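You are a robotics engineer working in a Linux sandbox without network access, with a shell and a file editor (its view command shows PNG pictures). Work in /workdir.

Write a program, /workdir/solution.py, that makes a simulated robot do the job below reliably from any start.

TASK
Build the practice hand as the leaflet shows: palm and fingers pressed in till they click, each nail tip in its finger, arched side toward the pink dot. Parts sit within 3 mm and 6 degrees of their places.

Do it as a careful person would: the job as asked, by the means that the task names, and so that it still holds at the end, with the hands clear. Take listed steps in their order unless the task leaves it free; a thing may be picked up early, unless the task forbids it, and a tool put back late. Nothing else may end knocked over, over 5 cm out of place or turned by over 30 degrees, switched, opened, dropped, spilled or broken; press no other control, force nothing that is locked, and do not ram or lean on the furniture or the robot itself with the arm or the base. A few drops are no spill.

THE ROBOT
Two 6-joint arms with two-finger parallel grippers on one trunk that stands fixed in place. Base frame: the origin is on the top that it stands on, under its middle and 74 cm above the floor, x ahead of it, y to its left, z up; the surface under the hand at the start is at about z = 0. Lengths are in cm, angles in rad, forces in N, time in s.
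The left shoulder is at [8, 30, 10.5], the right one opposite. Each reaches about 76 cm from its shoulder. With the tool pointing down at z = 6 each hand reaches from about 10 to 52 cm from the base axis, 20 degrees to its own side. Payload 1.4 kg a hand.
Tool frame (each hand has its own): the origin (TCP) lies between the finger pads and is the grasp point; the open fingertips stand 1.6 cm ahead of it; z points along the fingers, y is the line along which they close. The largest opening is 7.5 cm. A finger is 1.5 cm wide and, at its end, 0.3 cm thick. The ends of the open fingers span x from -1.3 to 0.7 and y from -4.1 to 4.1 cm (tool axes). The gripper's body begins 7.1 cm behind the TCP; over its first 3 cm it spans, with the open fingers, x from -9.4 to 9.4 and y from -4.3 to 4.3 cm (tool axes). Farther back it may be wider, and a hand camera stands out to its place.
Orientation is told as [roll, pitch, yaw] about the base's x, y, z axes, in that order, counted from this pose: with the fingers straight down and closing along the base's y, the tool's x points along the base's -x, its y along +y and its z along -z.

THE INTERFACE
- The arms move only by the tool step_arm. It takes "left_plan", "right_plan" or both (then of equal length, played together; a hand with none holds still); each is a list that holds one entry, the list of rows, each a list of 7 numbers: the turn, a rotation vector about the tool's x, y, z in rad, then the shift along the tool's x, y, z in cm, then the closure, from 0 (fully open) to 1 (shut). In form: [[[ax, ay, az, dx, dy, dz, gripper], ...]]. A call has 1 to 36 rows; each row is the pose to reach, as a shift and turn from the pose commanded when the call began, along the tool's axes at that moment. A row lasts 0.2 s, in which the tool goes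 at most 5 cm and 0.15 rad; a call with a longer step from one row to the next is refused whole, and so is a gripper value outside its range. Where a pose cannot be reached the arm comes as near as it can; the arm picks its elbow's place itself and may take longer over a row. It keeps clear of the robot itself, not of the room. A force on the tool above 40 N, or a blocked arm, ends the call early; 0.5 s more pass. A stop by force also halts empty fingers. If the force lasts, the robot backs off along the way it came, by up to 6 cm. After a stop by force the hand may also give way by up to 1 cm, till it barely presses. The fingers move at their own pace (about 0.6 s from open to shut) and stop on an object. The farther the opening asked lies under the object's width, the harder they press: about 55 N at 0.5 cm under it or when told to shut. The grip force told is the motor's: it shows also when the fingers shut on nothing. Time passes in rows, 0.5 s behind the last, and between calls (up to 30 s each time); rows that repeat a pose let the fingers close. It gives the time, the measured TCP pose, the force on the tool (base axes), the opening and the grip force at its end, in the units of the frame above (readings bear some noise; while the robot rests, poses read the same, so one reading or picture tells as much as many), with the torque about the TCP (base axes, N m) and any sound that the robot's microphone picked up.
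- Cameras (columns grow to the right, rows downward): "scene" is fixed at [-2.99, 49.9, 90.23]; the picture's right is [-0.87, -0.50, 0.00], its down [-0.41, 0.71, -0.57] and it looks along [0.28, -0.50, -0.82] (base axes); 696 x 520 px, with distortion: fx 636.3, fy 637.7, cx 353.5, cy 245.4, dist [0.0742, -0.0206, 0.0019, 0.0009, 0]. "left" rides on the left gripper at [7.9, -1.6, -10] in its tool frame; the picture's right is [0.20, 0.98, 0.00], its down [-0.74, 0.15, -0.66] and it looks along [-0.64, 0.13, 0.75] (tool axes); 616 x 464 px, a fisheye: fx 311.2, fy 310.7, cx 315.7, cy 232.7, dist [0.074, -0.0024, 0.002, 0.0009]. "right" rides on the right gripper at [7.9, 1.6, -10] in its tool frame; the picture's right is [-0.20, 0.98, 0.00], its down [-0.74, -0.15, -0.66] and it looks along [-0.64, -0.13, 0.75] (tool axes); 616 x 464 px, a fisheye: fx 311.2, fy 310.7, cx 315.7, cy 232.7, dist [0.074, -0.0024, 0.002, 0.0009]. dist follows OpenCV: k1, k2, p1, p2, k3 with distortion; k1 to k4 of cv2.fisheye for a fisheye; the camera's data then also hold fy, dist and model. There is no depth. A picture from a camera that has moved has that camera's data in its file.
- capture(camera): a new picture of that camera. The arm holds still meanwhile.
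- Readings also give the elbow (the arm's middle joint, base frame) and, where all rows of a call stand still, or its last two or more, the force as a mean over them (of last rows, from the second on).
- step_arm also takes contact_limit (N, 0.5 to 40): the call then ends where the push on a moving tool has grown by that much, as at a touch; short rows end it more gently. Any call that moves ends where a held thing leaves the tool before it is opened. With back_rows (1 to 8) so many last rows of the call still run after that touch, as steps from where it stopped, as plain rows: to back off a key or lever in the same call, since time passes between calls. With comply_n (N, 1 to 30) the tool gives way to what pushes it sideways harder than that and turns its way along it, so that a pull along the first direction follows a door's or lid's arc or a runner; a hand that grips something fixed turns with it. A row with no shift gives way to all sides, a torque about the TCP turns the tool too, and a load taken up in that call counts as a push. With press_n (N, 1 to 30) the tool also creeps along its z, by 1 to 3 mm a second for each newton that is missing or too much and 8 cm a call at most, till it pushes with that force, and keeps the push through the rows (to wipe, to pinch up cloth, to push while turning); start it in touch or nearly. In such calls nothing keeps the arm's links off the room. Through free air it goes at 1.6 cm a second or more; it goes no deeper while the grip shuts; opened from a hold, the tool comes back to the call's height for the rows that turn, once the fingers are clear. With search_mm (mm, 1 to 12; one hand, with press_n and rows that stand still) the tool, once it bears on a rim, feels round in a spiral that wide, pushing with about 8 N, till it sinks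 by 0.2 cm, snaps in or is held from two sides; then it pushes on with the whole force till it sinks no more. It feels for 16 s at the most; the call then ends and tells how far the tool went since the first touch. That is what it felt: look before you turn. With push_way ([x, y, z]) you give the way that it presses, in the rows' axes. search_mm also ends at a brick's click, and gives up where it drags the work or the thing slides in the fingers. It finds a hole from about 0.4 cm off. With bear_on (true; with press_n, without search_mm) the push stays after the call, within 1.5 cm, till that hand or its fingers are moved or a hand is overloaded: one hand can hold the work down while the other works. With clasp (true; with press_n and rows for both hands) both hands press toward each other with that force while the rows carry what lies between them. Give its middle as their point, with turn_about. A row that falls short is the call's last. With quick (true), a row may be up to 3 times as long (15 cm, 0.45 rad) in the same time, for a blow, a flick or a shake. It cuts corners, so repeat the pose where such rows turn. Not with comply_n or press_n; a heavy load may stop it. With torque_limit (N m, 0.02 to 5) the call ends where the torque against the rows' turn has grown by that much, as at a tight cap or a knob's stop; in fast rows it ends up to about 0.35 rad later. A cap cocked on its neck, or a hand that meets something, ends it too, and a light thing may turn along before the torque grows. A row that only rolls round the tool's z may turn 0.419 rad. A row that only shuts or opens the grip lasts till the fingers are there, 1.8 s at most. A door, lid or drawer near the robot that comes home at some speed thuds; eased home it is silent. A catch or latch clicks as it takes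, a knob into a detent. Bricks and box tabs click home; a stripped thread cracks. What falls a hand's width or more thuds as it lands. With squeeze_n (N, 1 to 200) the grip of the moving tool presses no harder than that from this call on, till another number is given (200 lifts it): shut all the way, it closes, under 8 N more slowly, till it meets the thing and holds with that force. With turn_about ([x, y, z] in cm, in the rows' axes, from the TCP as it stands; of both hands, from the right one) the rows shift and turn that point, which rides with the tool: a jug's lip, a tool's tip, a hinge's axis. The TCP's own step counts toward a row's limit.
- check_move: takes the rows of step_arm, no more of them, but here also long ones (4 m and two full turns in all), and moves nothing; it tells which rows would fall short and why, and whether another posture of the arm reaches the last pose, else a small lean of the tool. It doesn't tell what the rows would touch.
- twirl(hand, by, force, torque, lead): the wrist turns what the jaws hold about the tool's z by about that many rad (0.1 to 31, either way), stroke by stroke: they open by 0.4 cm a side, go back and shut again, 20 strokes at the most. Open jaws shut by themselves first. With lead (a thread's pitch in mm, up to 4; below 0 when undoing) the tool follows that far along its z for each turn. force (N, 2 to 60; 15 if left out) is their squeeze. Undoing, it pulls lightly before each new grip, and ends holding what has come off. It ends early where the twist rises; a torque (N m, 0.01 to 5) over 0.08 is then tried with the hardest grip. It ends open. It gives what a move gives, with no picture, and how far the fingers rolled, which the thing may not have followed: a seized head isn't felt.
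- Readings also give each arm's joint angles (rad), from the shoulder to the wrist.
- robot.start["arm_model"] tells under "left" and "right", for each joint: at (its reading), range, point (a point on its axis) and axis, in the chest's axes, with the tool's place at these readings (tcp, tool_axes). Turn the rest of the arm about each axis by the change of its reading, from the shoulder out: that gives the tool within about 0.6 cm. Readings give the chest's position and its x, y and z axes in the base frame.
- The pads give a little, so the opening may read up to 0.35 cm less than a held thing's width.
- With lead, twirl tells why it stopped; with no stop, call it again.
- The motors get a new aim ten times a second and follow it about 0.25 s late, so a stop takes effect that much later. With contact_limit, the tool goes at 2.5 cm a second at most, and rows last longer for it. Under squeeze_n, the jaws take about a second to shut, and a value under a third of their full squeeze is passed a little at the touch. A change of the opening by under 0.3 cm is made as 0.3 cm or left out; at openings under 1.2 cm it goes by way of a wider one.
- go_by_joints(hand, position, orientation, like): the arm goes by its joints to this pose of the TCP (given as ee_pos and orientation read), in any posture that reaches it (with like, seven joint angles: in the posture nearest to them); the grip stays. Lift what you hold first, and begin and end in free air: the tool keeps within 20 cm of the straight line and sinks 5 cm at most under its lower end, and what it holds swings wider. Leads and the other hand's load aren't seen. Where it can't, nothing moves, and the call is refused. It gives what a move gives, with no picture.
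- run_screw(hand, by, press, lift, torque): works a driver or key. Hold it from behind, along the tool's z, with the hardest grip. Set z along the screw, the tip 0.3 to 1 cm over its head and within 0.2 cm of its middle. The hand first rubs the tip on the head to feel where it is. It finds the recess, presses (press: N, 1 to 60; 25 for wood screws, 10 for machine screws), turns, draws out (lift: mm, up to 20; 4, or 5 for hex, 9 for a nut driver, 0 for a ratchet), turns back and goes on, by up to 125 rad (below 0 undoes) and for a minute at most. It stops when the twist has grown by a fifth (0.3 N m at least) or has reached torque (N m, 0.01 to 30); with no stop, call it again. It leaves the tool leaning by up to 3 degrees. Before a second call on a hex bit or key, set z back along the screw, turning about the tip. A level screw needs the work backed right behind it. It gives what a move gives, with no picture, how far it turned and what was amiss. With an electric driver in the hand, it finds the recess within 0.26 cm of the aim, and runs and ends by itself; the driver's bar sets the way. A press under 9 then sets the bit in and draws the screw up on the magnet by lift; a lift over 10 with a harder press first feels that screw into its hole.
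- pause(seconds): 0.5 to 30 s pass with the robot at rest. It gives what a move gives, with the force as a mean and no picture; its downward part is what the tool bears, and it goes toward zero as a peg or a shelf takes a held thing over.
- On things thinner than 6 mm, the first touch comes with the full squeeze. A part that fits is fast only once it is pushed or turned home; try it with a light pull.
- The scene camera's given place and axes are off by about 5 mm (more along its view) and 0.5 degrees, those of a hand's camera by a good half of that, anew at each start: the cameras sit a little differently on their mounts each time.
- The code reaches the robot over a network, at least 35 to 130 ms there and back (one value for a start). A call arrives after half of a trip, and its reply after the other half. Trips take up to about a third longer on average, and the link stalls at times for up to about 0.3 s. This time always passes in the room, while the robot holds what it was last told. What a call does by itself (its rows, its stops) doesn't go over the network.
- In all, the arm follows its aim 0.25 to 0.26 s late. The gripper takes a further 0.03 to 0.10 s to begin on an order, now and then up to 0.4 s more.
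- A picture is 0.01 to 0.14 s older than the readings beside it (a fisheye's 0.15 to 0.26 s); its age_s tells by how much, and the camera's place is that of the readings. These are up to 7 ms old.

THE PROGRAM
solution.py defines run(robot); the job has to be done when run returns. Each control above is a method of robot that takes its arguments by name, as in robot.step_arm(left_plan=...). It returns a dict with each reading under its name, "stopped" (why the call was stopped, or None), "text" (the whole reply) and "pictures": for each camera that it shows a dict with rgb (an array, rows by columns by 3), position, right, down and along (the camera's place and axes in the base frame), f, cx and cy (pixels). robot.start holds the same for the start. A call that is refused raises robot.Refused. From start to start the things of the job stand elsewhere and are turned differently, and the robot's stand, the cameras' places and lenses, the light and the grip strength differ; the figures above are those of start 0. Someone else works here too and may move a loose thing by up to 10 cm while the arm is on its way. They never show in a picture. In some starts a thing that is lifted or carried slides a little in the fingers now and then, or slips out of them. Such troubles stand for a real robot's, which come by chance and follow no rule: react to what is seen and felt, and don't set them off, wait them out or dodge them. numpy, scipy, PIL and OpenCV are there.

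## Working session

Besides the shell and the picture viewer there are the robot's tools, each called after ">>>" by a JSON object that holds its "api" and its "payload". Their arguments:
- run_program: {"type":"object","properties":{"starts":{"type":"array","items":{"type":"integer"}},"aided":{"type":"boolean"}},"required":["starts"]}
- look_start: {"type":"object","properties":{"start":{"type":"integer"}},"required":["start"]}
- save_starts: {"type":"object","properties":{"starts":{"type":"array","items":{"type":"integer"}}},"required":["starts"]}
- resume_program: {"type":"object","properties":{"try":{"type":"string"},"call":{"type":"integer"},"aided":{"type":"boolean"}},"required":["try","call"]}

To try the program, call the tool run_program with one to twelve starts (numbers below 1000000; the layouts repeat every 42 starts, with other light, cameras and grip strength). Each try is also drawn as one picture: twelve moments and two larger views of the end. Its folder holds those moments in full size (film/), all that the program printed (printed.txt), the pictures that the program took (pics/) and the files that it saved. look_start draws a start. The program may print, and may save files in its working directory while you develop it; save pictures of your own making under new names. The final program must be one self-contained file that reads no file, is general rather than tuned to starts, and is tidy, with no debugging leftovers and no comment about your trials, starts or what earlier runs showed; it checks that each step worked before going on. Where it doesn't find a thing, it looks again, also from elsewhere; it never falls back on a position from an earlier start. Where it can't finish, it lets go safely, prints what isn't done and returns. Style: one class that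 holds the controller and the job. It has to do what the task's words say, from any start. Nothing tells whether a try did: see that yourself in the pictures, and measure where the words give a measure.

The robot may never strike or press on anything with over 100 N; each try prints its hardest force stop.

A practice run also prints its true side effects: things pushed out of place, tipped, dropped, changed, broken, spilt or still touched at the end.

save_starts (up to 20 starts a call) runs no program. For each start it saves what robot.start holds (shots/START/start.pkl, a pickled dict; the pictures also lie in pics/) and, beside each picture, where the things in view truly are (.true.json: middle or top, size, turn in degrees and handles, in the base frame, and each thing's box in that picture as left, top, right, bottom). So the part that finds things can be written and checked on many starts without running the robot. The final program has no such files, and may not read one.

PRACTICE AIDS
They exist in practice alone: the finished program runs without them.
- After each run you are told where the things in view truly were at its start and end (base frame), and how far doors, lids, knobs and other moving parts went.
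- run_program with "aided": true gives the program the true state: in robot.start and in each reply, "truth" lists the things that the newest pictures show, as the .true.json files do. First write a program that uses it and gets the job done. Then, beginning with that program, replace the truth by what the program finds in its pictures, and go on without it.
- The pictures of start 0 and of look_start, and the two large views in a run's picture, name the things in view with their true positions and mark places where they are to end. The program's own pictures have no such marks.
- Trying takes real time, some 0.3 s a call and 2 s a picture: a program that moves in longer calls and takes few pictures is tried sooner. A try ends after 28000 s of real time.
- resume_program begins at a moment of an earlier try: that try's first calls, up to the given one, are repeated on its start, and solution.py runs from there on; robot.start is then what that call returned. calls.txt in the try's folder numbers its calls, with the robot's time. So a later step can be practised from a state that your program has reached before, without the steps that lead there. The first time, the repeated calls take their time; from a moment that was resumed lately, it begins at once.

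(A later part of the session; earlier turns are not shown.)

```bash
cd /workdir/dev; cat p25_parts.py p80_job.py
```

```text
# ---------------------------------------------------------------- the parts
# A part's frame is the one it has in the built hand: z up from where it bears on the part below, -y
# toward the pink dot, the thumb at -x.

X, Y, Z = np.eye(3)
JAW_CORNERS = np.array([[0.69, 0, 1.46], [-0.59, 0, 1.46], [-2.93, 0, -1.19]])
DISC_TOP, POST_TOP, PEG, NAIL_BED, SLOT_Y, SLOT_DEPTH = 1.38, 7.5, 1.2, 1.4, -0.315, 0.9
HOVER = 0.5
NAIL_TONES = {"yellow": YELLOW, "teal": TEAL, "red": RED, "blue": BLUE, "purple": PURPLE}


def grips(point, down, closings, tilts, width, play, pad=0.85, reach=None, cost=0.0, squeeze=200, flat=False):
    """Ways to hold a part.

    The jaws come along `down`, tilted about their closing line, and take the point `pad` ahead of the
    TCP. With `reach`, they go just that far beyond the point. They are opened by `play` more than `width`.
    For a `flat` thing their tips are set on what it lies on.
    """
    found, middle = [], np.array([0.05, 0, pad])
    for closing in closings:
        for tilt in np.radians(tilts):
            R = np.c_[np.cross(closing, down), closing, down] @ ry(tilt)
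            ahead = ((JAW_CORNERS - middle) @ R.T @ down).max()
            if reach is None or ahead < 1.35:
                at = point - R @ middle + (0 if reach is None else reach - ahead) * down
                found.append(SimpleNamespace(T=pose(R, at), width=width, opening=min(width + play, FULL_OPENING),
                                             point=np.array(point, float), cost=cost, squeeze=squeeze, flat=flat))
    return found


def pushes(face, edges, yaws):
    """Ways to bring shut jaws just over the origin of `face`, with a level edge of theirs that runs about along its y."""
    found = []
    for yaw in np.radians(yaws):
        for R, contact in edges:
            R = rz(yaw) @ DOWN @ R
            found.append(SimpleNamespace(T=face @ pose(R, HOVER * Z - R @ contact), width=0.0, opening=0.0,
                                         face=face, cost=3 * np.cos(yaw) ** 2))
    return found


def tip_edges(most):
    return [(rx(tilt), (0.05, 0.27 * np.sign(tilt), 1.46)) for tilt in np.radians(range(-most, most + 1, 10))]


def kind(mesh, prisms, tone=GREY, holds=(), rests=(np.eye(4),), turns=(np.eye(4),), top=(0, 0, 0)):
    """A shape with the ways to hold it, the ways it can lie on the table and the turns that leave it alike."""
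    on_top = holds and pushes(shift(*top), tip_edges(50) + [(ry(0.848), (-1.2, 0, 0.77))], range(0, 360, 15))
    return SimpleNamespace(mesh=mesh, prisms=prisms, balls=filled(prisms), tone=tone, holds=holds, rests=rests,
                           turns=turns, pushes=on_top, tamps=(), slot=None, rolls=False)


def stand_kind():
    disc = loft([oval(r, r, z, count=64) for r, z in ((6.2, 0), (6.2, 1.2), (6.05, 1.35))], GREY, np.pi)
    post = loft([rect(0.8, 0.5, 1.2), rect(0.8, 0.5, POST_TOP - 0.2), rect(0.6, 0.3, POST_TOP)], GREY, np.pi)
    return kind(join(disc, post, patch(oval(0.82, 0.82, 1.37, 0, -4.42), PINK)),
                [prism((6.2, 6.2, 0.68), (0, 0, 0.68), 6.2), prism((0.8, 0.5, 3.1), (0, 0, 4.4))])


def leaflet_kind():
    lean = rx(-0.47)
    return kind(moved(loft([rect(21, 0.1, 0), rect(21, 0.1, 29.7)], GREY), pose(lean)),
                [prism((21, 2, 14), lean @ [0, 1.8, 16], 0, lean), prism((21, 2, 2), (0, 2, 2)),
                 prism((21, 4, 12), (0, 16, 12))])


def rack_kind(a, b, top, hole, places):
    holes = [patch(rect(*hole, top + 0.01, x), WOOD) for x in places]
    return kind(join(loft([rounded(a, b, 0.4, 0), rounded(a, b, 0.4, top)], WOOD), *holes),
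                [prism((a, b, top / 2), (0, 0, top / 2), 0.4)], WOOD)


def ring_kind(a, b, height, tone):
    mesh = join(loft([oval(a, b, 0, count=40), oval(a, b, height, count=40)], tone),
                patch(rect(0.84, 0.54, height + 0.01), tone), patch(rect(0.84, 0.54, -0.01), tone, False))
    over = pose(rx(np.pi), (0, 0, height))
    holds = grips(0.3 * height * Z, -Z, (Y, -Y), range(-45, 46, 15), 2 * b, 2.0, reach=0.08)
    holds += grips(0.3 * height * Z, -Z, (X, -X), range(-45, 46, 15), 2 * a, 2.0, reach=0.08, cost=0.8)
    holds += [SimpleNamespace(**dict(vars(hold), T=over @ hold.T, point=app(over, hold.point))) for hold in holds]
    rests = [np.eye(4)]
    if height > 2:
        rests.append(pose(rx(np.pi / 2), (0, 0, b)))
        for side in (Y, -Y):
            holds += grips(height / 2 * Z + 1.2 * side, -side, (Z, -Z), (-30, 0, 30), height, 2.0, cost=1.0)
    return kind(mesh, [prism((a, b, height / 2), (0, 0, height / 2), b)], tone, holds, rests,
                [turned @ pose(rz(yaw)) for turned in (np.eye(4), over) for yaw in (0, np.pi)], (1.9, 0, height))


def palm_kind():
    body = ((0, 2.8, 2, 2), (0.8, 2.99, 1.935, 2.13), (1.8, 3.53, 1.845, 2.4), (3, 3.98, 1.78, 2.62),
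            (4.2, 4.29, 1.675, 2.95), (5.5, 4.43, 1.58, 3.2), (6.8, 4.52, 1.465, 3.63), (8, 4.385, 1.105, 4))
    stub = ((0.55, -2.33, 0.6, 0.75), (1.3, -3.26, 1.41, 1.36), (2, -4.315, 1.36, 1.5), (2.7, -5.225, 1.385, 1.4),
            (3.4, -5.66, 1.3, 1.29), (4.2, -6, 1.125, 1.115))
    mesh = join(loft([oval(a, b, z, power=power) for z, a, b, power in body], SKIN),
                loft([oval(a, b, z, x, count=20) for z, x, a, b in stub], SKIN, 1.0),
                *[patch(rect(0.477, 0.374, z + 0.01, x), SKIN) for x, z in ((-6, 4.2), (-3.3, 8), (-1.1, 8), (1.1, 8), (3.3, 8))],
                patch(rect(0.826, 0.526, -0.01), SKIN, False))
    prisms = [prism((3.2, 1.9, 1), (0, 0, 1), 1.8), prism((4.2, 1.75, 1.5), (0, 0, 3.5), 1.4),
              prism((4.5, 1.5, 1.5), (0, 0, 6.5), 0.9), prism((1, 1.4, 1.6), (-4.5, 0, 2.2), 0.9, ry(-0.9)),
              prism((1.2, 1.2, 0.6), (-5.9, 0, 3.6), 1.2)]
    holds = grips((0, 0, 6.2), -Z, (Y, -Y), range(-60, 61, 15), 3.0, 2.4, pad=0.3)
    holds += grips((0, 0, 1.0), Z, (Y, -Y), range(-45, 46, 15), 3.9, 2.4, pad=0.3, cost=0.5)
    inward, _, across = ry(0.25).T  # lying flat, it is taken between its top and the underside of the thumb's stub
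    for tilt in range(-90, 91, 10):
        holds += grips((-4.364, 0, 4.79), inward, (across, -across), [tilt], 6.85, 1.0, 0.4, 0.7, 1.2 * np.cos(np.radians(tilt)))
    rests = [pose(rx(side * 1.655), (0, 0, 2.02)) for side in (1, -1)] + [np.eye(4), pose(rx(np.pi), (0, 0, 8))]
    return kind(mesh, prisms, SKIN, holds, rests, top=(0, 0, 8))


def digit_kind(length, lean=0.0):
    """A finger; the thumb's tip stands `lean` to the side of its peg."""
    ledge = length - NAIL_BED

    def bow(z):
        return lean * np.sin(np.pi / 2 * min(z / (0.8 * ledge), 1))

    levels = ((0, 0.8), (0.017, 0.925), (0.22, 0.868), (0.44, 0.888), (0.555, 0.928), (0.68, 0.876), (0.85, 0.895), (1, 0.875))
    rings = [oval(r, r, share * ledge, bow(share * ledge), count=24) for share, r in levels]
    for z, r in ((0.01, 0.875), (0.42, 0.885), (0.77, 0.838), (1.09, 0.672), (1.3, 0.415), (1.4, 0.15)):
        rings.append(np.maximum(oval(r, r, ledge + z, lean, count=24), [-9, -0.115, 0]))
    peg = loft([rect(0.33, 0.24, -PEG), rect(0.45, 0.358, 0.13 - PEG), rect(0.45, 0.358, 0)], GREY, np.pi)
    mesh = join(loft(rings, SKIN, 0.95), peg, patch(rect(0.635, 0.19, ledge + 0.02, lean, SLOT_Y), SKIN))
    prisms = [prism((0.45, 0.36, 0.6), (0, 0, -0.6)), prism((0.9, 0.9, 1), (bow(1), 0, 1), 0.9),
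              prism((0.9, 0.9, ledge / 2 - 1), (lean, 0, ledge / 2 + 1), 0.9),
              prism((0.7, 0.45, 0.6), (lean, 0.35, ledge + 0.6), 0.4)]
    around = rz(np.radians(range(0, 360, 15)))[:, :, 1]
    holds = []
    for pad, cost in ((0.5, 0.0), (1.0, 0.3)):
        holds += grips((lean, 0, ledge - 0.9), -Z, around, range(-90, 91, 15), 1.8, 1.5, pad, cost=cost)
    bent = ry(np.arctan(bow(1.5) - bow(0.5)))
    holds += grips((bow(1), 0, 1), bent @ Z, around @ bent.T, (-90, -75, -60, -45, 45, 60, 75, 90), 1.8, 1.5, 1.0, cost=0.8)
    for closing, width in ((X, 0.9), (Y, 0.72)):
        holds += grips((0, 0, -0.75), Z, (closing, -closing), range(-90, 46, 15), width, 1.8, 1.05, reach=0.45)
    rolls = (0.18, np.pi - 0.18, np.pi / 2) if lean else (np.pi,)
    rests = [pose(rx(np.pi / 2 - (0.062 if lean else 0)) @ rz(roll), (0, 0, 0.92)) for roll in rolls]
    digit = kind(mesh, prisms, SKIN, holds, rests, top=(lean, 0.1, length))
    digit.slot, digit.rolls = shift(lean, SLOT_Y, ledge - SLOT_DEPTH), not lean
    return digit


def nail_kind(tone):
    u = np.linspace(-1, 1, 7)
    rings = [np.vstack([np.c_[half * u, arch * u * u - 0.16, z + 0 * u], np.c_[half * u, arch * u * u - 0.14, z + 0 * u][::-1]])
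             for z, half, arch in ((0, 0.595, 0.3), (1.6, 0.585, 0.3), (2.3, 0.54, 0.3), (2.9, 0.465, 0.28), (3.52, 0.36, 0.23))]
    holds = grips((0, 0, 3.0), -Z, (Y, -Y), range(-90, 61, 5), 0.32, 1.3, reach=0.55, squeeze=15)
    holds += grips((0, 0.1, 2.9), -Z, (X, -X), range(-90, 61, 10), 1.0, 0.9, reach=0.55, cost=3.0, squeeze=8)
    holds += grips((0, 0, 0.5), Z, (Y, -Y), range(-60, 46, 15), 0.32, 1.3, reach=0.55, cost=1.0, squeeze=15)
    for side in (Y, -Y):
        holds += grips((0, 0, 0.7), side, (X, -X), (0,), 1.2, 1.0, reach=0.08, cost=1.0, squeeze=8, flat=True)
    nail = kind(loft(rings, tone, 1.0), [prism((0.6, 0.16, 1.75), (0, 0, 1.75))], tone, holds,
                [pose(rx(side * np.pi / 2), (0, 0, 0.16)) for side in (1, -1)], top=(0, 0, 3.52))
    nail.prisms = [prism((0.6, 0.35, 1.75), (0, 0, 1.75))]  # too thick to pass between the balls of shut jaws
    nail.tamps = pushes(pose(np.c_[-Z, X, -Y], (0, -0.16, 1.75)), tip_edges(60), np.r_[45:136:15, 225:316:15])
    return nail


MEDIUM = digit_kind(7.1)
KINDS = {"stand": stand_kind(), "leaflet": leaflet_kind(),
         "finger rack": rack_kind(10.8, 2.4, 1.8, (0.52, 0.42), np.arange(-2, 3) * 4.2),
         "tip rack": rack_kind(8.8, 2.0, 1.33, (0.66, 0.22), np.arange(-2, 3) * 3.4),
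         "cuff": ring_kind(3.18, 2.38, 1.0, GOLD), "wrist piece": ring_kind(2.82, 2.01, 3.0, SKIN), "palm": palm_kind(),
         "index finger": MEDIUM, "middle finger": digit_kind(8.2), "ring finger": MEDIUM,
         "thumb": digit_kind(5.6, -1.1), "short finger": digit_kind(5.6),
         **{colour + " nail": nail_kind(tone) for colour, tone in NAIL_TONES.items()}}


def seat(base, T, depth, clicks=False, aside=-Y, lean=0.0):
    """Where a part goes on its base, how far it slides in, from which side it is brought there, and how
    far it leans on a wall that guides it."""
    return SimpleNamespace(base=base, T=T, depth=depth, clicks=clicks, aside=aside, lean=lean)


def post_seat(z, clicks=False):
    return seat("stand", shift(0, 0, DISC_TOP + z), POST_TOP - DISC_TOP - z, clicks)


# The leaflet's steps; within a step the order is free.
STEPS = [{"cuff": post_seat(0)}, {"wrist piece": post_seat(1)}, {"palm": post_seat(4, True)},
         {name + " finger": seat("palm", shift(x, 0, 8), PEG, True, X)
          for name, x in (("index", -3.3), ("middle", -1.1), ("ring", 1.1))},
         {"thumb": seat("palm", shift(-6, 0, 4.2), PEG, True),
          "short finger": seat("palm", shift(3.3, 0, 8), PEG, True, X)},
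         {colour + " nail": seat(digit, KINDS[digit].slot, SLOT_DEPTH, lean=0.12)
          for colour, digit in (("red", "thumb"), ("purple", "index finger"), ("yellow", "middle finger"),
                                ("teal", "ring finger"), ("blue", "short finger"))}]
SEATS = {name: place for step in STEPS for name, place in step.items()}
RACKED = {**{name + " finger": ("finger rack", shift(x, 0, 1.8)) for name, x in (("index", -4.2), ("ring", 4.2), ("middle", 8.4))},
          **{colour + " nail": ("tip rack", shift(3.4 * (k - 2), 0, 0.42)) for k, colour in enumerate(NAIL_TONES)}}
SUPPORTS = ("stand", "finger rack", "tip rack")
IN_SEAT = [0.04, 0.04, 0.02, 0.02, 0.02, 0.03]
    # ------------------------------------------------------------ the job

    def advance(self, part):
        """Does the next thing that brings a part nearer to its place."""
        if not self.things["stand"].sure:
            return self.locate(self.things["stand"])
        if self.is_arm(part.parent):
            arm, hold = part.parent, self.present_hold(part.parent)
            if part.unseen >= 3:
                return self.lay_down(arm)
            cost = self.place_costs(arm, part, [hold]).min()
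            plan = cost > 5.5 and self.plan_handover(arm, part, [hold], np.zeros(1))
            print('held %.1f' % cost, plan and '%.1f' % plan.cost)  # DEV
            if plan and plan.cost < cost:
                self.shunned.append((arm, self.seat_pose(part) @ hold.T))
                return self.hand_over(arm, plan)
            return self.insert(arm) if cost < 9 else self.lay_down(arm)
        base = self.things[SEATS[part.name].base]
        if part.parent is base and not part.sure:
            return self.inspect_seat(part)
        if part.parent is base and (part.clicked or (part.pushed < 3 and not self.is_askew(part))):
            return self.push_home(part)
        if not self.is_found(part) and part.maybe_seated:
            part.maybe_seated = False
            return self.inspect_seat(part)
        if part.parent is not base and not (self.is_found(part) and (part.parent or part).sure):
            self.locate(part)
        choice = self.choose_pick(part)
        if choice.hold is None or (part.missed >= 3 and part.parent is None):
            return self.shove(part)
        print('pick', part.name, choice.arm.name, '%.1f' % choice.cost, 'tool z', choice.hold.T[:3, 2], 'y', choice.hold.T[:3, 1])  # DEV
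        return self.pick(choice.arm, part, choice.hold)

    def mount(self, part):
        tries, self.sounds, self.shunned = TRIES, [], []
        while tries > 0:
            tries -= 1
            try:
                self.advance(part)
            except Trouble as trouble:
                print(f"{part.name}: {trouble}")
                tries -= trouble.weight - 1
                self.shunned += [(arm, self.where(arm)) for arm in self.arms.values()]
            if part.home:
                return
        raise Trouble(f"the {part.name} couldn't be put in its place")

    def stand_clear(self):
        """Sets down what is still held, and takes both hands away from the work."""
        for _ in range(3):
            for arm in self.arms.values():
                try:
                    if arm.held is not None:
                        self.lay_down(arm)
                    self.park(arm)
                except Trouble as trouble:
                    print(trouble)

    def build(self):
        try:
            self.survey()
            self.checkpoint('survey')  # DEV
            for name in SEATS:
                self.mount(self.things[name])
                self.checkpoint(name)  # DEV
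            for name in STEPS[-1]:  # a last look at each nail, which also shows that its finger still stands
                self.things[name].home = self.things[name].sure = False
                self.mount(self.things[name])
        except Trouble as trouble:
            print(trouble)
        self.stand_clear()
        missing = [name for name in SEATS if not self.things[name].home]
        print("Not done: " + ", ".join(missing) if missing else "The hand is built.")


def run(robot):
    HandBuilder(robot).build()
```

```bash
cd /workdir/dev; cat p60_plan.py p22_space.py
```

```text
    # ------------------------------------------------------------ choosing grips

    @staticmethod
    def pushing(arm, q, point, force):
        """How far the aims have to lie beyond the joints for the tool to bear on a point with a force (N)."""
        _, points, axes = chain(arm.name, q)
        return (np.cross(axes, point[..., None, :] - points) * force).sum(-1) / 100 / STIFFNESS

    def compliance(self, arm, q, point):
        """How far the aim has to run ahead for each newton of downward push (cm)."""
        return 100 * (self.pushing(arm, q, point, Z) ** 2 * STIFFNESS).sum(-1)

    def passing_costs(self, arm, tools, holds, ignore, care=0.1):
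        """For each hold: how awkward its row of tool poses is for an arm; infinite if one can't be reached."""
        q = self.joints_for(arm, tools)
        slack, costs = margin(q).min(-1), np.full(len(q), np.inf)
        spans, other = np.array([(hold.opening, hold.width) for hold in holds]), self.other(arm)
        parked = self.arm_balls(other, self.rest_postures(other)[0])[-LINK_BALLS:] + [0, 0, 0, 1.0]
        for span in np.unique(spans[slack > 0.04], axis=0):
            k = np.flatnonzero((slack > 0.04) & (spans == span).all(1))
            gaps = self.room(arm, q[k], ignore, list(set(span)), parked).min(-1)
            costs[k] = np.where(gaps > 0.02, 0.04 / np.maximum(leeway(q[k]).min(-1), 0.016) + care / (abs(gaps) + 0.06), np.inf)
        for T in [T for shunner, T in self.shunned if shunner is arm]:
            apart = inv(T) @ tools
            costs += 1.5 * np.exp(-norm(apart[..., :3, 3]) ** 2 / 25 - 5 * (3 - np.trace(apart[..., :3, :3], 0, -2, -1))).max(-1)
        return costs

    def pick_costs(self, arm, part, holds, T=None):
        tools = (self.where(part) if T is None else T) @ np.array([hold.T for hold in holds])
        tools = np.stack([tools @ shift(0, 0, -4), tools @ shift(0, 0, -1.5), tools, shift(0, 0, 2.5) @ tools], 1)
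        return self.passing_costs(arm, tools, holds, [part]) + [hold.cost for hold in holds]

    def seat_pose(self, part):
        return self.where(self.things[SEATS[part.name].base]) @ SEATS[part.name].T

    def place_costs(self, arm, part, holds):
        """The cost of seating a part with each hold (rows) in each of its like turns (columns)."""
        place, seat, costs = SEATS[part.name], self.seat_pose(part), []
        for turned in part.kind.turns:
            held = turned @ np.array([hold.T for hold in holds])
            way = [1.5 * place.aside + 2.3 * Z, 0.6 * place.aside + 1.2 * Z, -0.3 * Y, (0.3 - 2.5 * place.lean) * Y]
            tools = seat @ np.stack([held, held @ shift(0, 0, -1.5), held @ shift(0, 0, -3.5)]
                                    + [shift(*point + place.depth * Z) @ held for point in way], 1)
            cost = self.passing_costs(arm, tools, holds, [part], 0.25) + 0.8 * np.arccos(np.clip(-held[:, 2, 2], -1, 1)) ** 2
            if place.clicks:
                q = self.joints_for(arm, tools[:, 0])
                cost += self.press_costs(arm, q, seat[:3, 3])
            costs.append(cost)
        return np.transpose(costs)

    def press_costs(self, arm, q, point):
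        return (6 * np.maximum(-margin(q + self.pushing(arm, q, point, -30 * Z)), 0)
                + 4 * np.maximum(self.compliance(arm, q, point) - 0.45, 0))

    def push_costs(self, arm, part, pushes):
        tools, face = self.where(part) @ np.array([push.T for push in pushes]), self.where(part) @ pushes[0].face
        costs = 2 * self.press_costs(arm, self.joints_for(arm, tools), face[:3, 3]) if SEATS[part.name].clicks else 0
        tools = np.stack([tools @ shift(0, 0, -4), shift(*1.3 * face[:3, 2]) @ tools, shift(*-HOVER * face[:3, 2]) @ tools], 1)
        return costs + self.passing_costs(arm, tools, pushes, [part], 0.25) + [push.cost for push in pushes]

    def resting_place(self, arm, part, hold, slant):
        """A pose on the table, clear of other things, in which a held part can be let go and is best taken again.

        With `slant`, the part may stand aslant by about that much, to tip over from there.
        """
        count = 2000
        rests = np.array([rest @ turned for rest in part.kind.rests for turned in part.kind.turns])
        rests = rests[self.rng.integers(len(rests), size=count)] @ pose(rz(self.rng.uniform(-np.pi, np.pi, count) * part.kind.rolls))
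        slants = self.rng.normal(0, slant, (count, 3)) * [1, 1, 0]
        places = pose(rz(self.rng.uniform(-np.pi, np.pi, count)) @ rexp(slants), self.rng.uniform([18, -35, 0], [48, 35, 0], (count, 3)))
        places = places @ rests
        places[:, 2, 3] -= app(places, part.kind.mesh.corners)[..., 2].min(1)
        clear = gap_to_prisms(carried(places, part.kind.balls), self.obstacles(arm, [part]), 8.0)
        tools = places @ hold.T
        tools = np.stack([shift(0, 0, 4) @ tools, tools, tools @ shift(0, 0, -4)], 1)
        costs = self.passing_costs(arm, tools, [hold] * count, [part]) + np.where(clear > 2 + 3 * slant, -0.2 * clear, np.inf)
        best = places[self.shortlist(costs + 0.03 * norm(places[:, :3, 3] - OPEN_TABLE) + 3 * norm(slants), 6)]
        return min(best, key=lambda T: 0 if slant else self.choose_pick(part, T).cost, default=None)

    def choose_pick(self, part, T=None):
        """The arm and the hold to take a part with, if any; it is handed over where no hold does for both ends."""
        holds, choices = part.kind.holds, []
        picks = {hand: self.pick_costs(arm, part, holds, T) for hand, arm in self.arms.items()}
        for hand, arm in self.arms.items():
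            k = np.flatnonzero(np.isfinite(picks[hand]))
            if len(k):
                costs = picks[hand][k] + np.minimum(self.place_costs(arm, part, [holds[i] for i in k]).min(1), 100)
                choices.append((costs.min(), arm, holds[k[costs.argmin()]]))
        if choices and min(choice[0] for choice in choices) > HANDOVER_COST + 1.5:
            for hand, arm in self.arms.items():
                passing = self.plan_handover(arm, part, holds, picks[hand])
                if passing:
                    choices.append((passing.cost, arm, passing.given))
        cost, arm, hold = min(choices, key=lambda choice: choice[0], default=(np.inf, None, None))
        return SimpleNamespace(cost=cost, arm=arm, hold=hold)

    def shortlist(self, costs, count):
        order = np.argsort(costs + self.rng.uniform(0, 1, len(costs)))[:count]
        return order[np.isfinite(costs[order])]

    def pair_costs(self, arm, holds, others):
        """How tight it gets for each hold of an arm (rows) beside each hold of the other arm (columns)."""
        a, b = (np.array([carried(hold.T, gripper_balls(hand, hold.opening, hold.width)) for hold in some])
                for hand, some in ((arm.name, holds), (OTHER[arm.name], others)))
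        for balls in (a, b):
            balls[:, -BODY_BALLS:, 3] += 0.5
        gaps = np.array([(cdist(balls[:, :3], b[..., :3].reshape(-1, 3)) - balls[:, 3:]).min(0) for balls in a])
        gaps = (gaps.reshape(len(a), len(b), -1) - b[..., 3]).min(-1)
        return np.where(gaps > 0.45, HANDOVER_COST + 0.5 / np.maximum(gaps - 0.25, 0.2), np.inf)

    def plan_handover(self, giver, part, holds, costs):
        """Two holds that leave each other room, and a place in the air where both arms reach them.

        The taker's hold either serves for seating the part, or for giving it back to a hold that does.
        """
        taker, takes = self.other(giver), part.kind.holds
        own = np.array([hold.cost for hold in takes])
        onward, back = (self.place_costs(arm, part, takes).min(1) + own for arm in (taker, giver))
        gives, taken, best = self.shortlist(costs, 45), self.shortlist(onward, 45), self.shortlist(back, 30)
        returned = {}
        if len(best):
            spare = self.rng.permutation(len(takes))[:110]
            via = self.pair_costs(taker, [takes[j] for j in spare], [takes[j] for j in best]) + back[best] + own[spare, None]
            returned = {j: takes[best[row.argmin()]] for j, row in zip(spare, via) if row.min() < onward[j]}
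            onward[spare] = np.minimum(onward[spare], via.min(1))
            taken = np.union1d(taken, spare)
        if not len(gives) or not len(taken):
            return None
        pairs = costs[gives, None] + self.pair_costs(giver, [holds[i] for i in gives], [takes[j] for j in taken]) + onward[taken]
        for _ in range(25):
            i, j = np.unravel_index(pairs.argmin(), pairs.shape)
            if not np.isfinite(pairs[i, j]):
                break
            given, take = holds[gives[i]], takes[taken[j]]
            place = self.meeting_place(giver, part, given, take)
            if place is not None and taken[j] in returned and self.meeting_place(taker, part, take, returned[taken[j]]) is None:
                pairs[:, j] = np.inf
            elif place is not None:
                return SimpleNamespace(cost=pairs[i, j], given=given, taken=take, place=place)
            pairs[:, j] += 0.3
            pairs[i, j] = np.inf
        return None

    def meeting_place(self, giver, part, given, taken):
        taker, back = self.other(giver), np.array([np.eye(4), shift(0, 0, -5)])

        def reach(places):
            give, take = (self.joints_for(arm, places[:, None] @ hold.T @ back) for arm, hold in ((giver, given), (taker, taken)))
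            return give, take, np.minimum(margin(give), margin(take)).min(1)

        low, high = np.array([[20, -15, 14], [42, 18, 36]])
        places = pose(Rotation.random(3000, self.rng).as_matrix(), self.rng.uniform(low, high, (3000, 3)))
        places = places[np.argsort(-reach(places)[2])[:50]]
        near = places[:, None] @ nudge(self.rng.normal(0, [3, 3, 3, 0.2, 0.2, 0.2], (1500, 6))).reshape(50, 30, 4, 4)
        near[..., :3, 3] = np.clip(near[..., :3, 3], low, high)
        places = np.vstack([places, near[np.arange(50), reach(near.reshape(-1, 4, 4))[2].reshape(50, 30).argmax(1)]])
        give, take, slack = reach(places)
        k = np.flatnonzero(slack > 0.12)
        if not len(k):
            return None
        a, b = self.arm_balls(giver, give[k, 0])[:, JAW_BALLS:, None], self.arm_balls(taker, take[k, 0])[:, None, -LINK_BALLS:]
        c, d = self.arm_balls(taker, take[k, 0])[:, JAW_BALLS:, None], self.arm_balls(giver, give[k, 0])[:, None, -LINK_BALLS:]
        gaps = np.min([(norm(a[..., :3] - b[..., :3]) - a[..., 3] - b[..., 3]).min((1, 2)),
                       (norm(c[..., :3] - d[..., :3]) - c[..., 3] - d[..., 3]).min((1, 2)),
                       self.room(giver, give[k], [part], None, NOBODY).min(1),
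                       self.room(taker, take[k], [part], None, NOBODY).min(1),
                       gap_to_prisms(np.c_[places[k, :3, 3], np.full(len(k), 8.0)][:, None], self.obstacles(giver, [part]))], 0)
        merit = np.where(gaps > 2.5, np.minimum(slack[k], 0.4) - 0.01 * places[k, 2, 3], -np.inf)
        return places[k[merit.argmax()]] if np.isfinite(merit.max()) else None

    def shoves(self, part, count=500):
        """Pushes along the table that keep a part clear of other things: where they touch, their strokes, its poses."""
        T = self.where(part)
        skin = app(T, cloud(part.kind.mesh, part.kind.tone)[::3]) * [1, 1, 0]
        middle, size = skin.mean(0), 0.7 * norm(skin.std(0))
        heading, aside, length = self.rng.uniform([-np.pi, 0.1, 2.5], [np.pi, 0.9, 9], (count, 3)).T
        along, across = np.moveaxis(skin @ rz(heading), -1, 0)[:2]
        line = across.min(1) + aside * np.ptp(across, axis=1)
        touches = skin[(along + 100 * (abs(across - line[:, None]) > 0.3)).argmin(1)]
        strokes = rz(heading)[:, :, 0] * length[:, None]
        places, yaws, poses = np.tile(middle, (count, 1)), np.zeros(count), []
        for _ in range(8):
            lever, step = (rz(yaws) @ (touches - middle)[..., None])[..., 0], strokes / 8
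            slide = (size ** 2 * step + lever * (lever * step).sum(1)[:, None]) / (size ** 2 + norm(lever)[:, None] ** 2)
            places, yaws = places + slide, yaws + np.cross(lever, slide)[:, 2] / size ** 2
            poses.append(pose(rz(yaws), places) @ shift(*-middle) @ T)
        poses = np.stack(poses, 1)
        solids = self.obstacles(self.arms["left"], [part])
        gaps = gap_to_prisms(carried(poses, part.kind.balls), solids)
        least = min(gap_to_prisms(carried(T, part.kind.balls), solids) - 0.1, 1.2)
        merit = np.minimum(gaps[:, -1], 4) - 0.1 * norm(places - OPEN_TABLE) + self.rng.uniform(0, 3, count)
        k = np.argsort(-merit)
        k = k[(gaps[k].min(1) > least) & (abs(yaws[k]) < 1.3)]
        return touches[k], strokes[k], poses[k]

    def plan_shove(self, part):
        """A push with shut jaws that should leave a part where it can be taken, or nearer to that."""
        T, plans = self.where(part), []
        height = min(0.4 * app(T, part.kind.mesh.corners)[:, 2].max(), 0.6)
        for touch, stroke, poses in zip(*self.shoves(part)):
            lean = np.c_[self.rng.uniform(-height, height, (150, 2)), np.zeros(150)]
            R = rexp(lean) @ rz(self.rng.uniform(-np.pi, np.pi, 150)) @ DOWN
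            tools = pose(R, touch + height * Z - R @ [0.05, 0, 1.46])
            tools = tools[gap_to_prisms(carried(shift(*-unit(stroke)) @ tools, gripper_balls("left", 0)),
                                        placed(part.kind.prisms, T)) > 0.1]
            starts, ends = shift(*-1.8 * unit(stroke)) @ tools, shift(*stroke) @ tools
            rows = np.stack([starts @ shift(0, 0, -4), starts, (starts + ends) / 2, ends, shift(0, 0, 4) @ ends], 1)
            holds = [SimpleNamespace(T=inv(T) @ start, opening=0.0, width=0.0) for start in starts]
            costs = {hand: self.passing_costs(arm, rows, holds, [part]) for hand, arm in self.arms.items()}
            hand = min(costs, key=lambda hand: costs[hand].min(initial=np.inf))
            if np.isfinite(costs[hand]).any():
                picks = [min(self.pick_costs(arm, part, part.kind.holds, after).min() for arm in self.arms.values())
                         for after in poses[[4, 7]]]
                cost = costs[hand].min() + np.minimum(picks, 8).sum() + 0.3 * norm(poses[-1, :3, 3] - OPEN_TABLE)
                plans.append(SimpleNamespace(cost=cost, arm=self.arms[hand],
                                             hold=holds[costs[hand].argmin()], stroke=stroke + 1.8 * unit(stroke), after=poses[-1]))
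            if len(plans) == 20:
                break
        return min(plans, key=lambda plan: plan.cost, default=None)

# ---------------------------------------------------------------- free space
# The robot and what it holds are balls (rows of x, y, z, radius); the room is prisms.


def prism(half, centre=(0, 0, 0), radius=0.0, R=None):
    """A box whose upright edges are rounded."""
    return SimpleNamespace(T=pose(R, centre), half=np.array(half, float), radius=radius)


def placed(prisms, T):
    return [SimpleNamespace(T=T @ s.T, half=s.half, radius=s.radius) for s in prisms]


def distance(solid, points):
    p = abs((points - solid.T[:3, 3]) @ solid.T[:3, :3]) - solid.half
    x, y, z = p[..., 0] + solid.radius, p[..., 1] + solid.radius, p[..., 2]
    flat = np.hypot(np.maximum(x, 0), np.maximum(y, 0)) + np.minimum(np.maximum(x, y), 0) - solid.radius
    return np.hypot(np.maximum(flat, 0), np.maximum(z, 0)) + np.minimum(np.maximum(flat, z), 0)


def filled(prisms):
    """Balls that roughly fill the given prisms."""
    balls = []
    for s in prisms:
        r = s.half.min()
        axes = [np.linspace(r - h, h - r, 1 + int(np.ceil(1.5 * (h - r) / max(r, 0.4)))) for h in s.half]
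        points = app(s.T, np.stack(grid(*axes), -1))
        balls.append(np.c_[points, np.maximum(-distance(s, points), 0.1)])
    return np.vstack(balls)


def carried(T, balls):
    points = app(T, balls[:, :3])
    return np.concatenate([points, np.broadcast_to(balls[:, 3:], points.shape[:-1] + (1,))], -1)


def jaw_balls(opening):
    balls = []
    for z, low, inner, outer, count in ((1.3, -0.7, 0, 0.3, 3), (0.9, -1.08, 0, 0.38, 2), (0.5, -1.45, 0, 0.45, 3),
                                        (0.05, -1.83, 0.02, 0.52, 2), (-0.4, -2.2, 0.05, 0.6, 4),
                                        (-0.9, -2.65, 0.08, 0.72, 2), (-1.4, -3.1, 0.1, 0.85, 4), (-2.1, -3.7, 0.15, 1.1, 2),
                                        (-2.8, -4.3, 0.2, 1.4, 4), (-4.4, -5.8, 0.25, 2.1, 4), (-6.4, -8.8, 0.3, 2.8, 4)):
        r = (outer - inner) / 2
        balls += [[x, side * (opening / 2 + inner + r), z, r]
                  for x in np.linspace(low + r, 0.7 - r, count) for side in (-1, 1)]
    return np.array(balls)


def gripper_balls(hand, *openings):
    body = [[x, y, -8.7, 2.4] for x in (-7, -4.3, -1.4) for y in (-3, 0, 3)]
    motor = [[-4.4, 0, -12.5, 3.6], [-4.4, 0, -16.6, 4.0]]
    camera = [[x, -0.2 * x * SIDE[hand], z, r] for x, z, r in ((1, -14, 1.5), (4.5, -12.7, 1.5), (8.2, -10.9, 2))]
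    return np.vstack([*map(jaw_balls, openings), body, motor, camera])


def link_balls(hand, q):
    _, p, axes = chain(hand, q)
    upper, elbow, pitch, wrist = (p[..., k, :] for k in (1, 2, 3, 4))
    along, side = unit(pitch - elbow), axes[..., 2, :]
    crook = elbow + 1.4 * along + 5.8 * np.cross(along, side)
    fork = elbow + 4.5 * along + 3.8 * np.cross(along, side)
    centres = ([upper + (elbow - upper) * t for t in (0, 0.2, 0.4, 0.6, 0.8, 1)] + [fork - 3.2 * side, fork + 3.2 * side]
               + [crook + (pitch - crook) * t for t in (0.05, 0.25, 0.45, 0.65, 0.83, 1)]
               + [wrist + 5.5 * axes[..., 4, :], (pitch + wrist) / 2 + 4 * axes[..., 4, :]])
    radii = [5.3, 4.5, 4, 4, 4.5, 5.4, 4.8, 4.8, 4.5, 4.2, 4.2, 4, 4, 4.6, 4.3, 3.3]
    centres = np.stack(centres, -2)
    return np.concatenate([centres, np.broadcast_to(np.c_[radii], centres.shape[:-1] + (1,))], -1)


def gap_to_prisms(balls, prisms, far=6.0):
    """The least gap for each set of balls, told exactly where it is under `far`."""
    flat = balls.reshape(-1, 4)
    gaps = np.full(len(flat), far)
    low = flat[:, 2] - flat[:, 3]
    for s in prisms:
        extent = abs(s.T[:3, :3]) @ s.half + far
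        k = np.flatnonzero(low < s.T[2, 3] + extent[2])
        k = k[(abs(flat[k, :2] - s.T[:2, 3]) - flat[k, 3:] < extent[:2]).all(1)]
        gaps[k] = np.minimum(gaps[k], distance(s, flat[k, :3]) - flat[k, 3])
    return gaps.reshape(balls.shape[:-1]).min(-1)


def gap_to_balls(balls, others, far=6.0):
    flat = balls.reshape(-1, 4)
    gaps = np.full(len(flat), far)
    for ball in others:
        k = np.flatnonzero(abs(flat[:, 1] - ball[1]) - flat[:, 3] < ball[3] + far)
        gaps[k] = np.minimum(gaps[k], norm(flat[k, :3] - ball[:3]) - flat[k, 3] - ball[3])
    return gaps.reshape(balls.shape[:-1]).min(-1)


def gap_to_own_arm(balls, links):
    """The gap between a hand's balls and the upper part of its arm."""
    balls, upper = balls[..., None, :], links[..., None, :5, :]
    return (norm(balls[..., :3] - upper[..., :3]) - balls[..., 3] - upper[..., 3]).min((-1, -2))


def gap_to_table(balls):
    return (balls[..., 2] - balls[..., 3]).min(-1)


ROBOT_BODY = [prism((5.3, 5.3, 4.5), (0, 0, 4.5), 5.3), prism((2.8, 2.8, 50), (-15, 0, 53), 2.8, ry(-0.31)),
              *[prism((4.2, 10.5, 0.9), (6, y, 0.9)) for y in (-30, 30)],
              *[prism((4.5, 4.5, 4), (6, y, 4), 4) for y in (-30, 30)]]
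KEEP_OUT = [*ROBOT_BODY[:2], *[prism((4.2, 11.2, 3.15), (6, y, 3.15)) for y in (-30, 30)]]
FIXTURES = [*KEEP_OUT, prism((100, 10, 100), (40, -63, 50)), prism((10, 100, 100), (88, 0, 50))]
LOW_THINGS, LEAFLET_ZONE = prism((30, 60, 5), (46, 0, 5)), prism((20, 60, 15), (66, 0, 6), 0, ry(0.47))
CORNER_WALLS = [prism((10, 100, 100), rz(yaw) @ [74, 0, 50], 0, rz(yaw)) for yaw in (-np.pi / 4, np.pi / 4)]
BACK_WALL = prism((100, 10, 100), (0, 52, 50))  # as seen from the stand
OPEN_TABLE = np.array([33.0, 0, 0])
NOBODY = np.zeros((0, 4))
JAW_BALLS, BODY_BALLS, LINK_BALLS = len(jaw_balls(0)), len(gripper_balls("left")), len(link_balls("left", LOW))


def between(a, b, step=0.05):
    """Joint angles along the straight way from a to b, without a."""
    count = max(int(np.ceil(abs(b - a).max() / step)), 1)
    return a + (b - a) * np.arange(1, count + 1)[:, None] / count


def find_route(start, goal, room, likely, rng, wanted=2.3):
    """Corners of a way through joint space; room(q) tells the gap that postures leave."""
    ends = np.array([start, goal])
    at_ends = np.minimum(room(ends), wanted) - 0.25

    def free(a, b):
        q = between(a, b, 0.04)
        need = np.minimum(at_ends + 6 * abs(q[:, None] - ends).max(-1), wanted).min(-1)
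        return (room(q[::4]) >= need[::4]).all() and (room(q) >= need).all()

    if free(start, goal):
        return [goal]
    weights = np.array([1, 1, 1, 0.5, 0.5, 0.3])
    trees = [[(start, [])], [(goal, [])]]
    for attempt, spread in enumerate((0.0, 0.2, 0.35, 0.5, 0.7) + (0.15, 0.3, 0.5) * 4):
        seeds = np.array([q for q, _ in min(trees, key=len)]) if attempt > 4 else np.vstack([likely, ends, ends.mean(0)])
        vias = likely if spread == 0 else (
            seeds[rng.integers(len(seeds), size=150)] + rng.normal(0, spread, (150, 6)) * [0.6, 0.6, 0.6, 1, 1, 1])
        vias = np.clip(vias, LOW + 0.05, HIGH - 0.05)
        vias = vias[room(vias) >= wanted]
        for via in (vias if attempt > 4 else vias[np.argsort(norm((vias[:, None] - ends) * weights).sum(1))])[:16]:
            ways = []
            for tree in trees:
                near = sorted(tree[1:], key=lambda knot: norm((knot[0] - via) * weights))[:2]
                way = next((path + [via] for q, path in tree[:1] + near if free(q, via)), None)
                if way:
                    tree.append((via, way))
                    ways.append(way)
            if len(ways) == 2:
                return ways[0] + ways[1][-2::-1] + [goal]
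    return None
```

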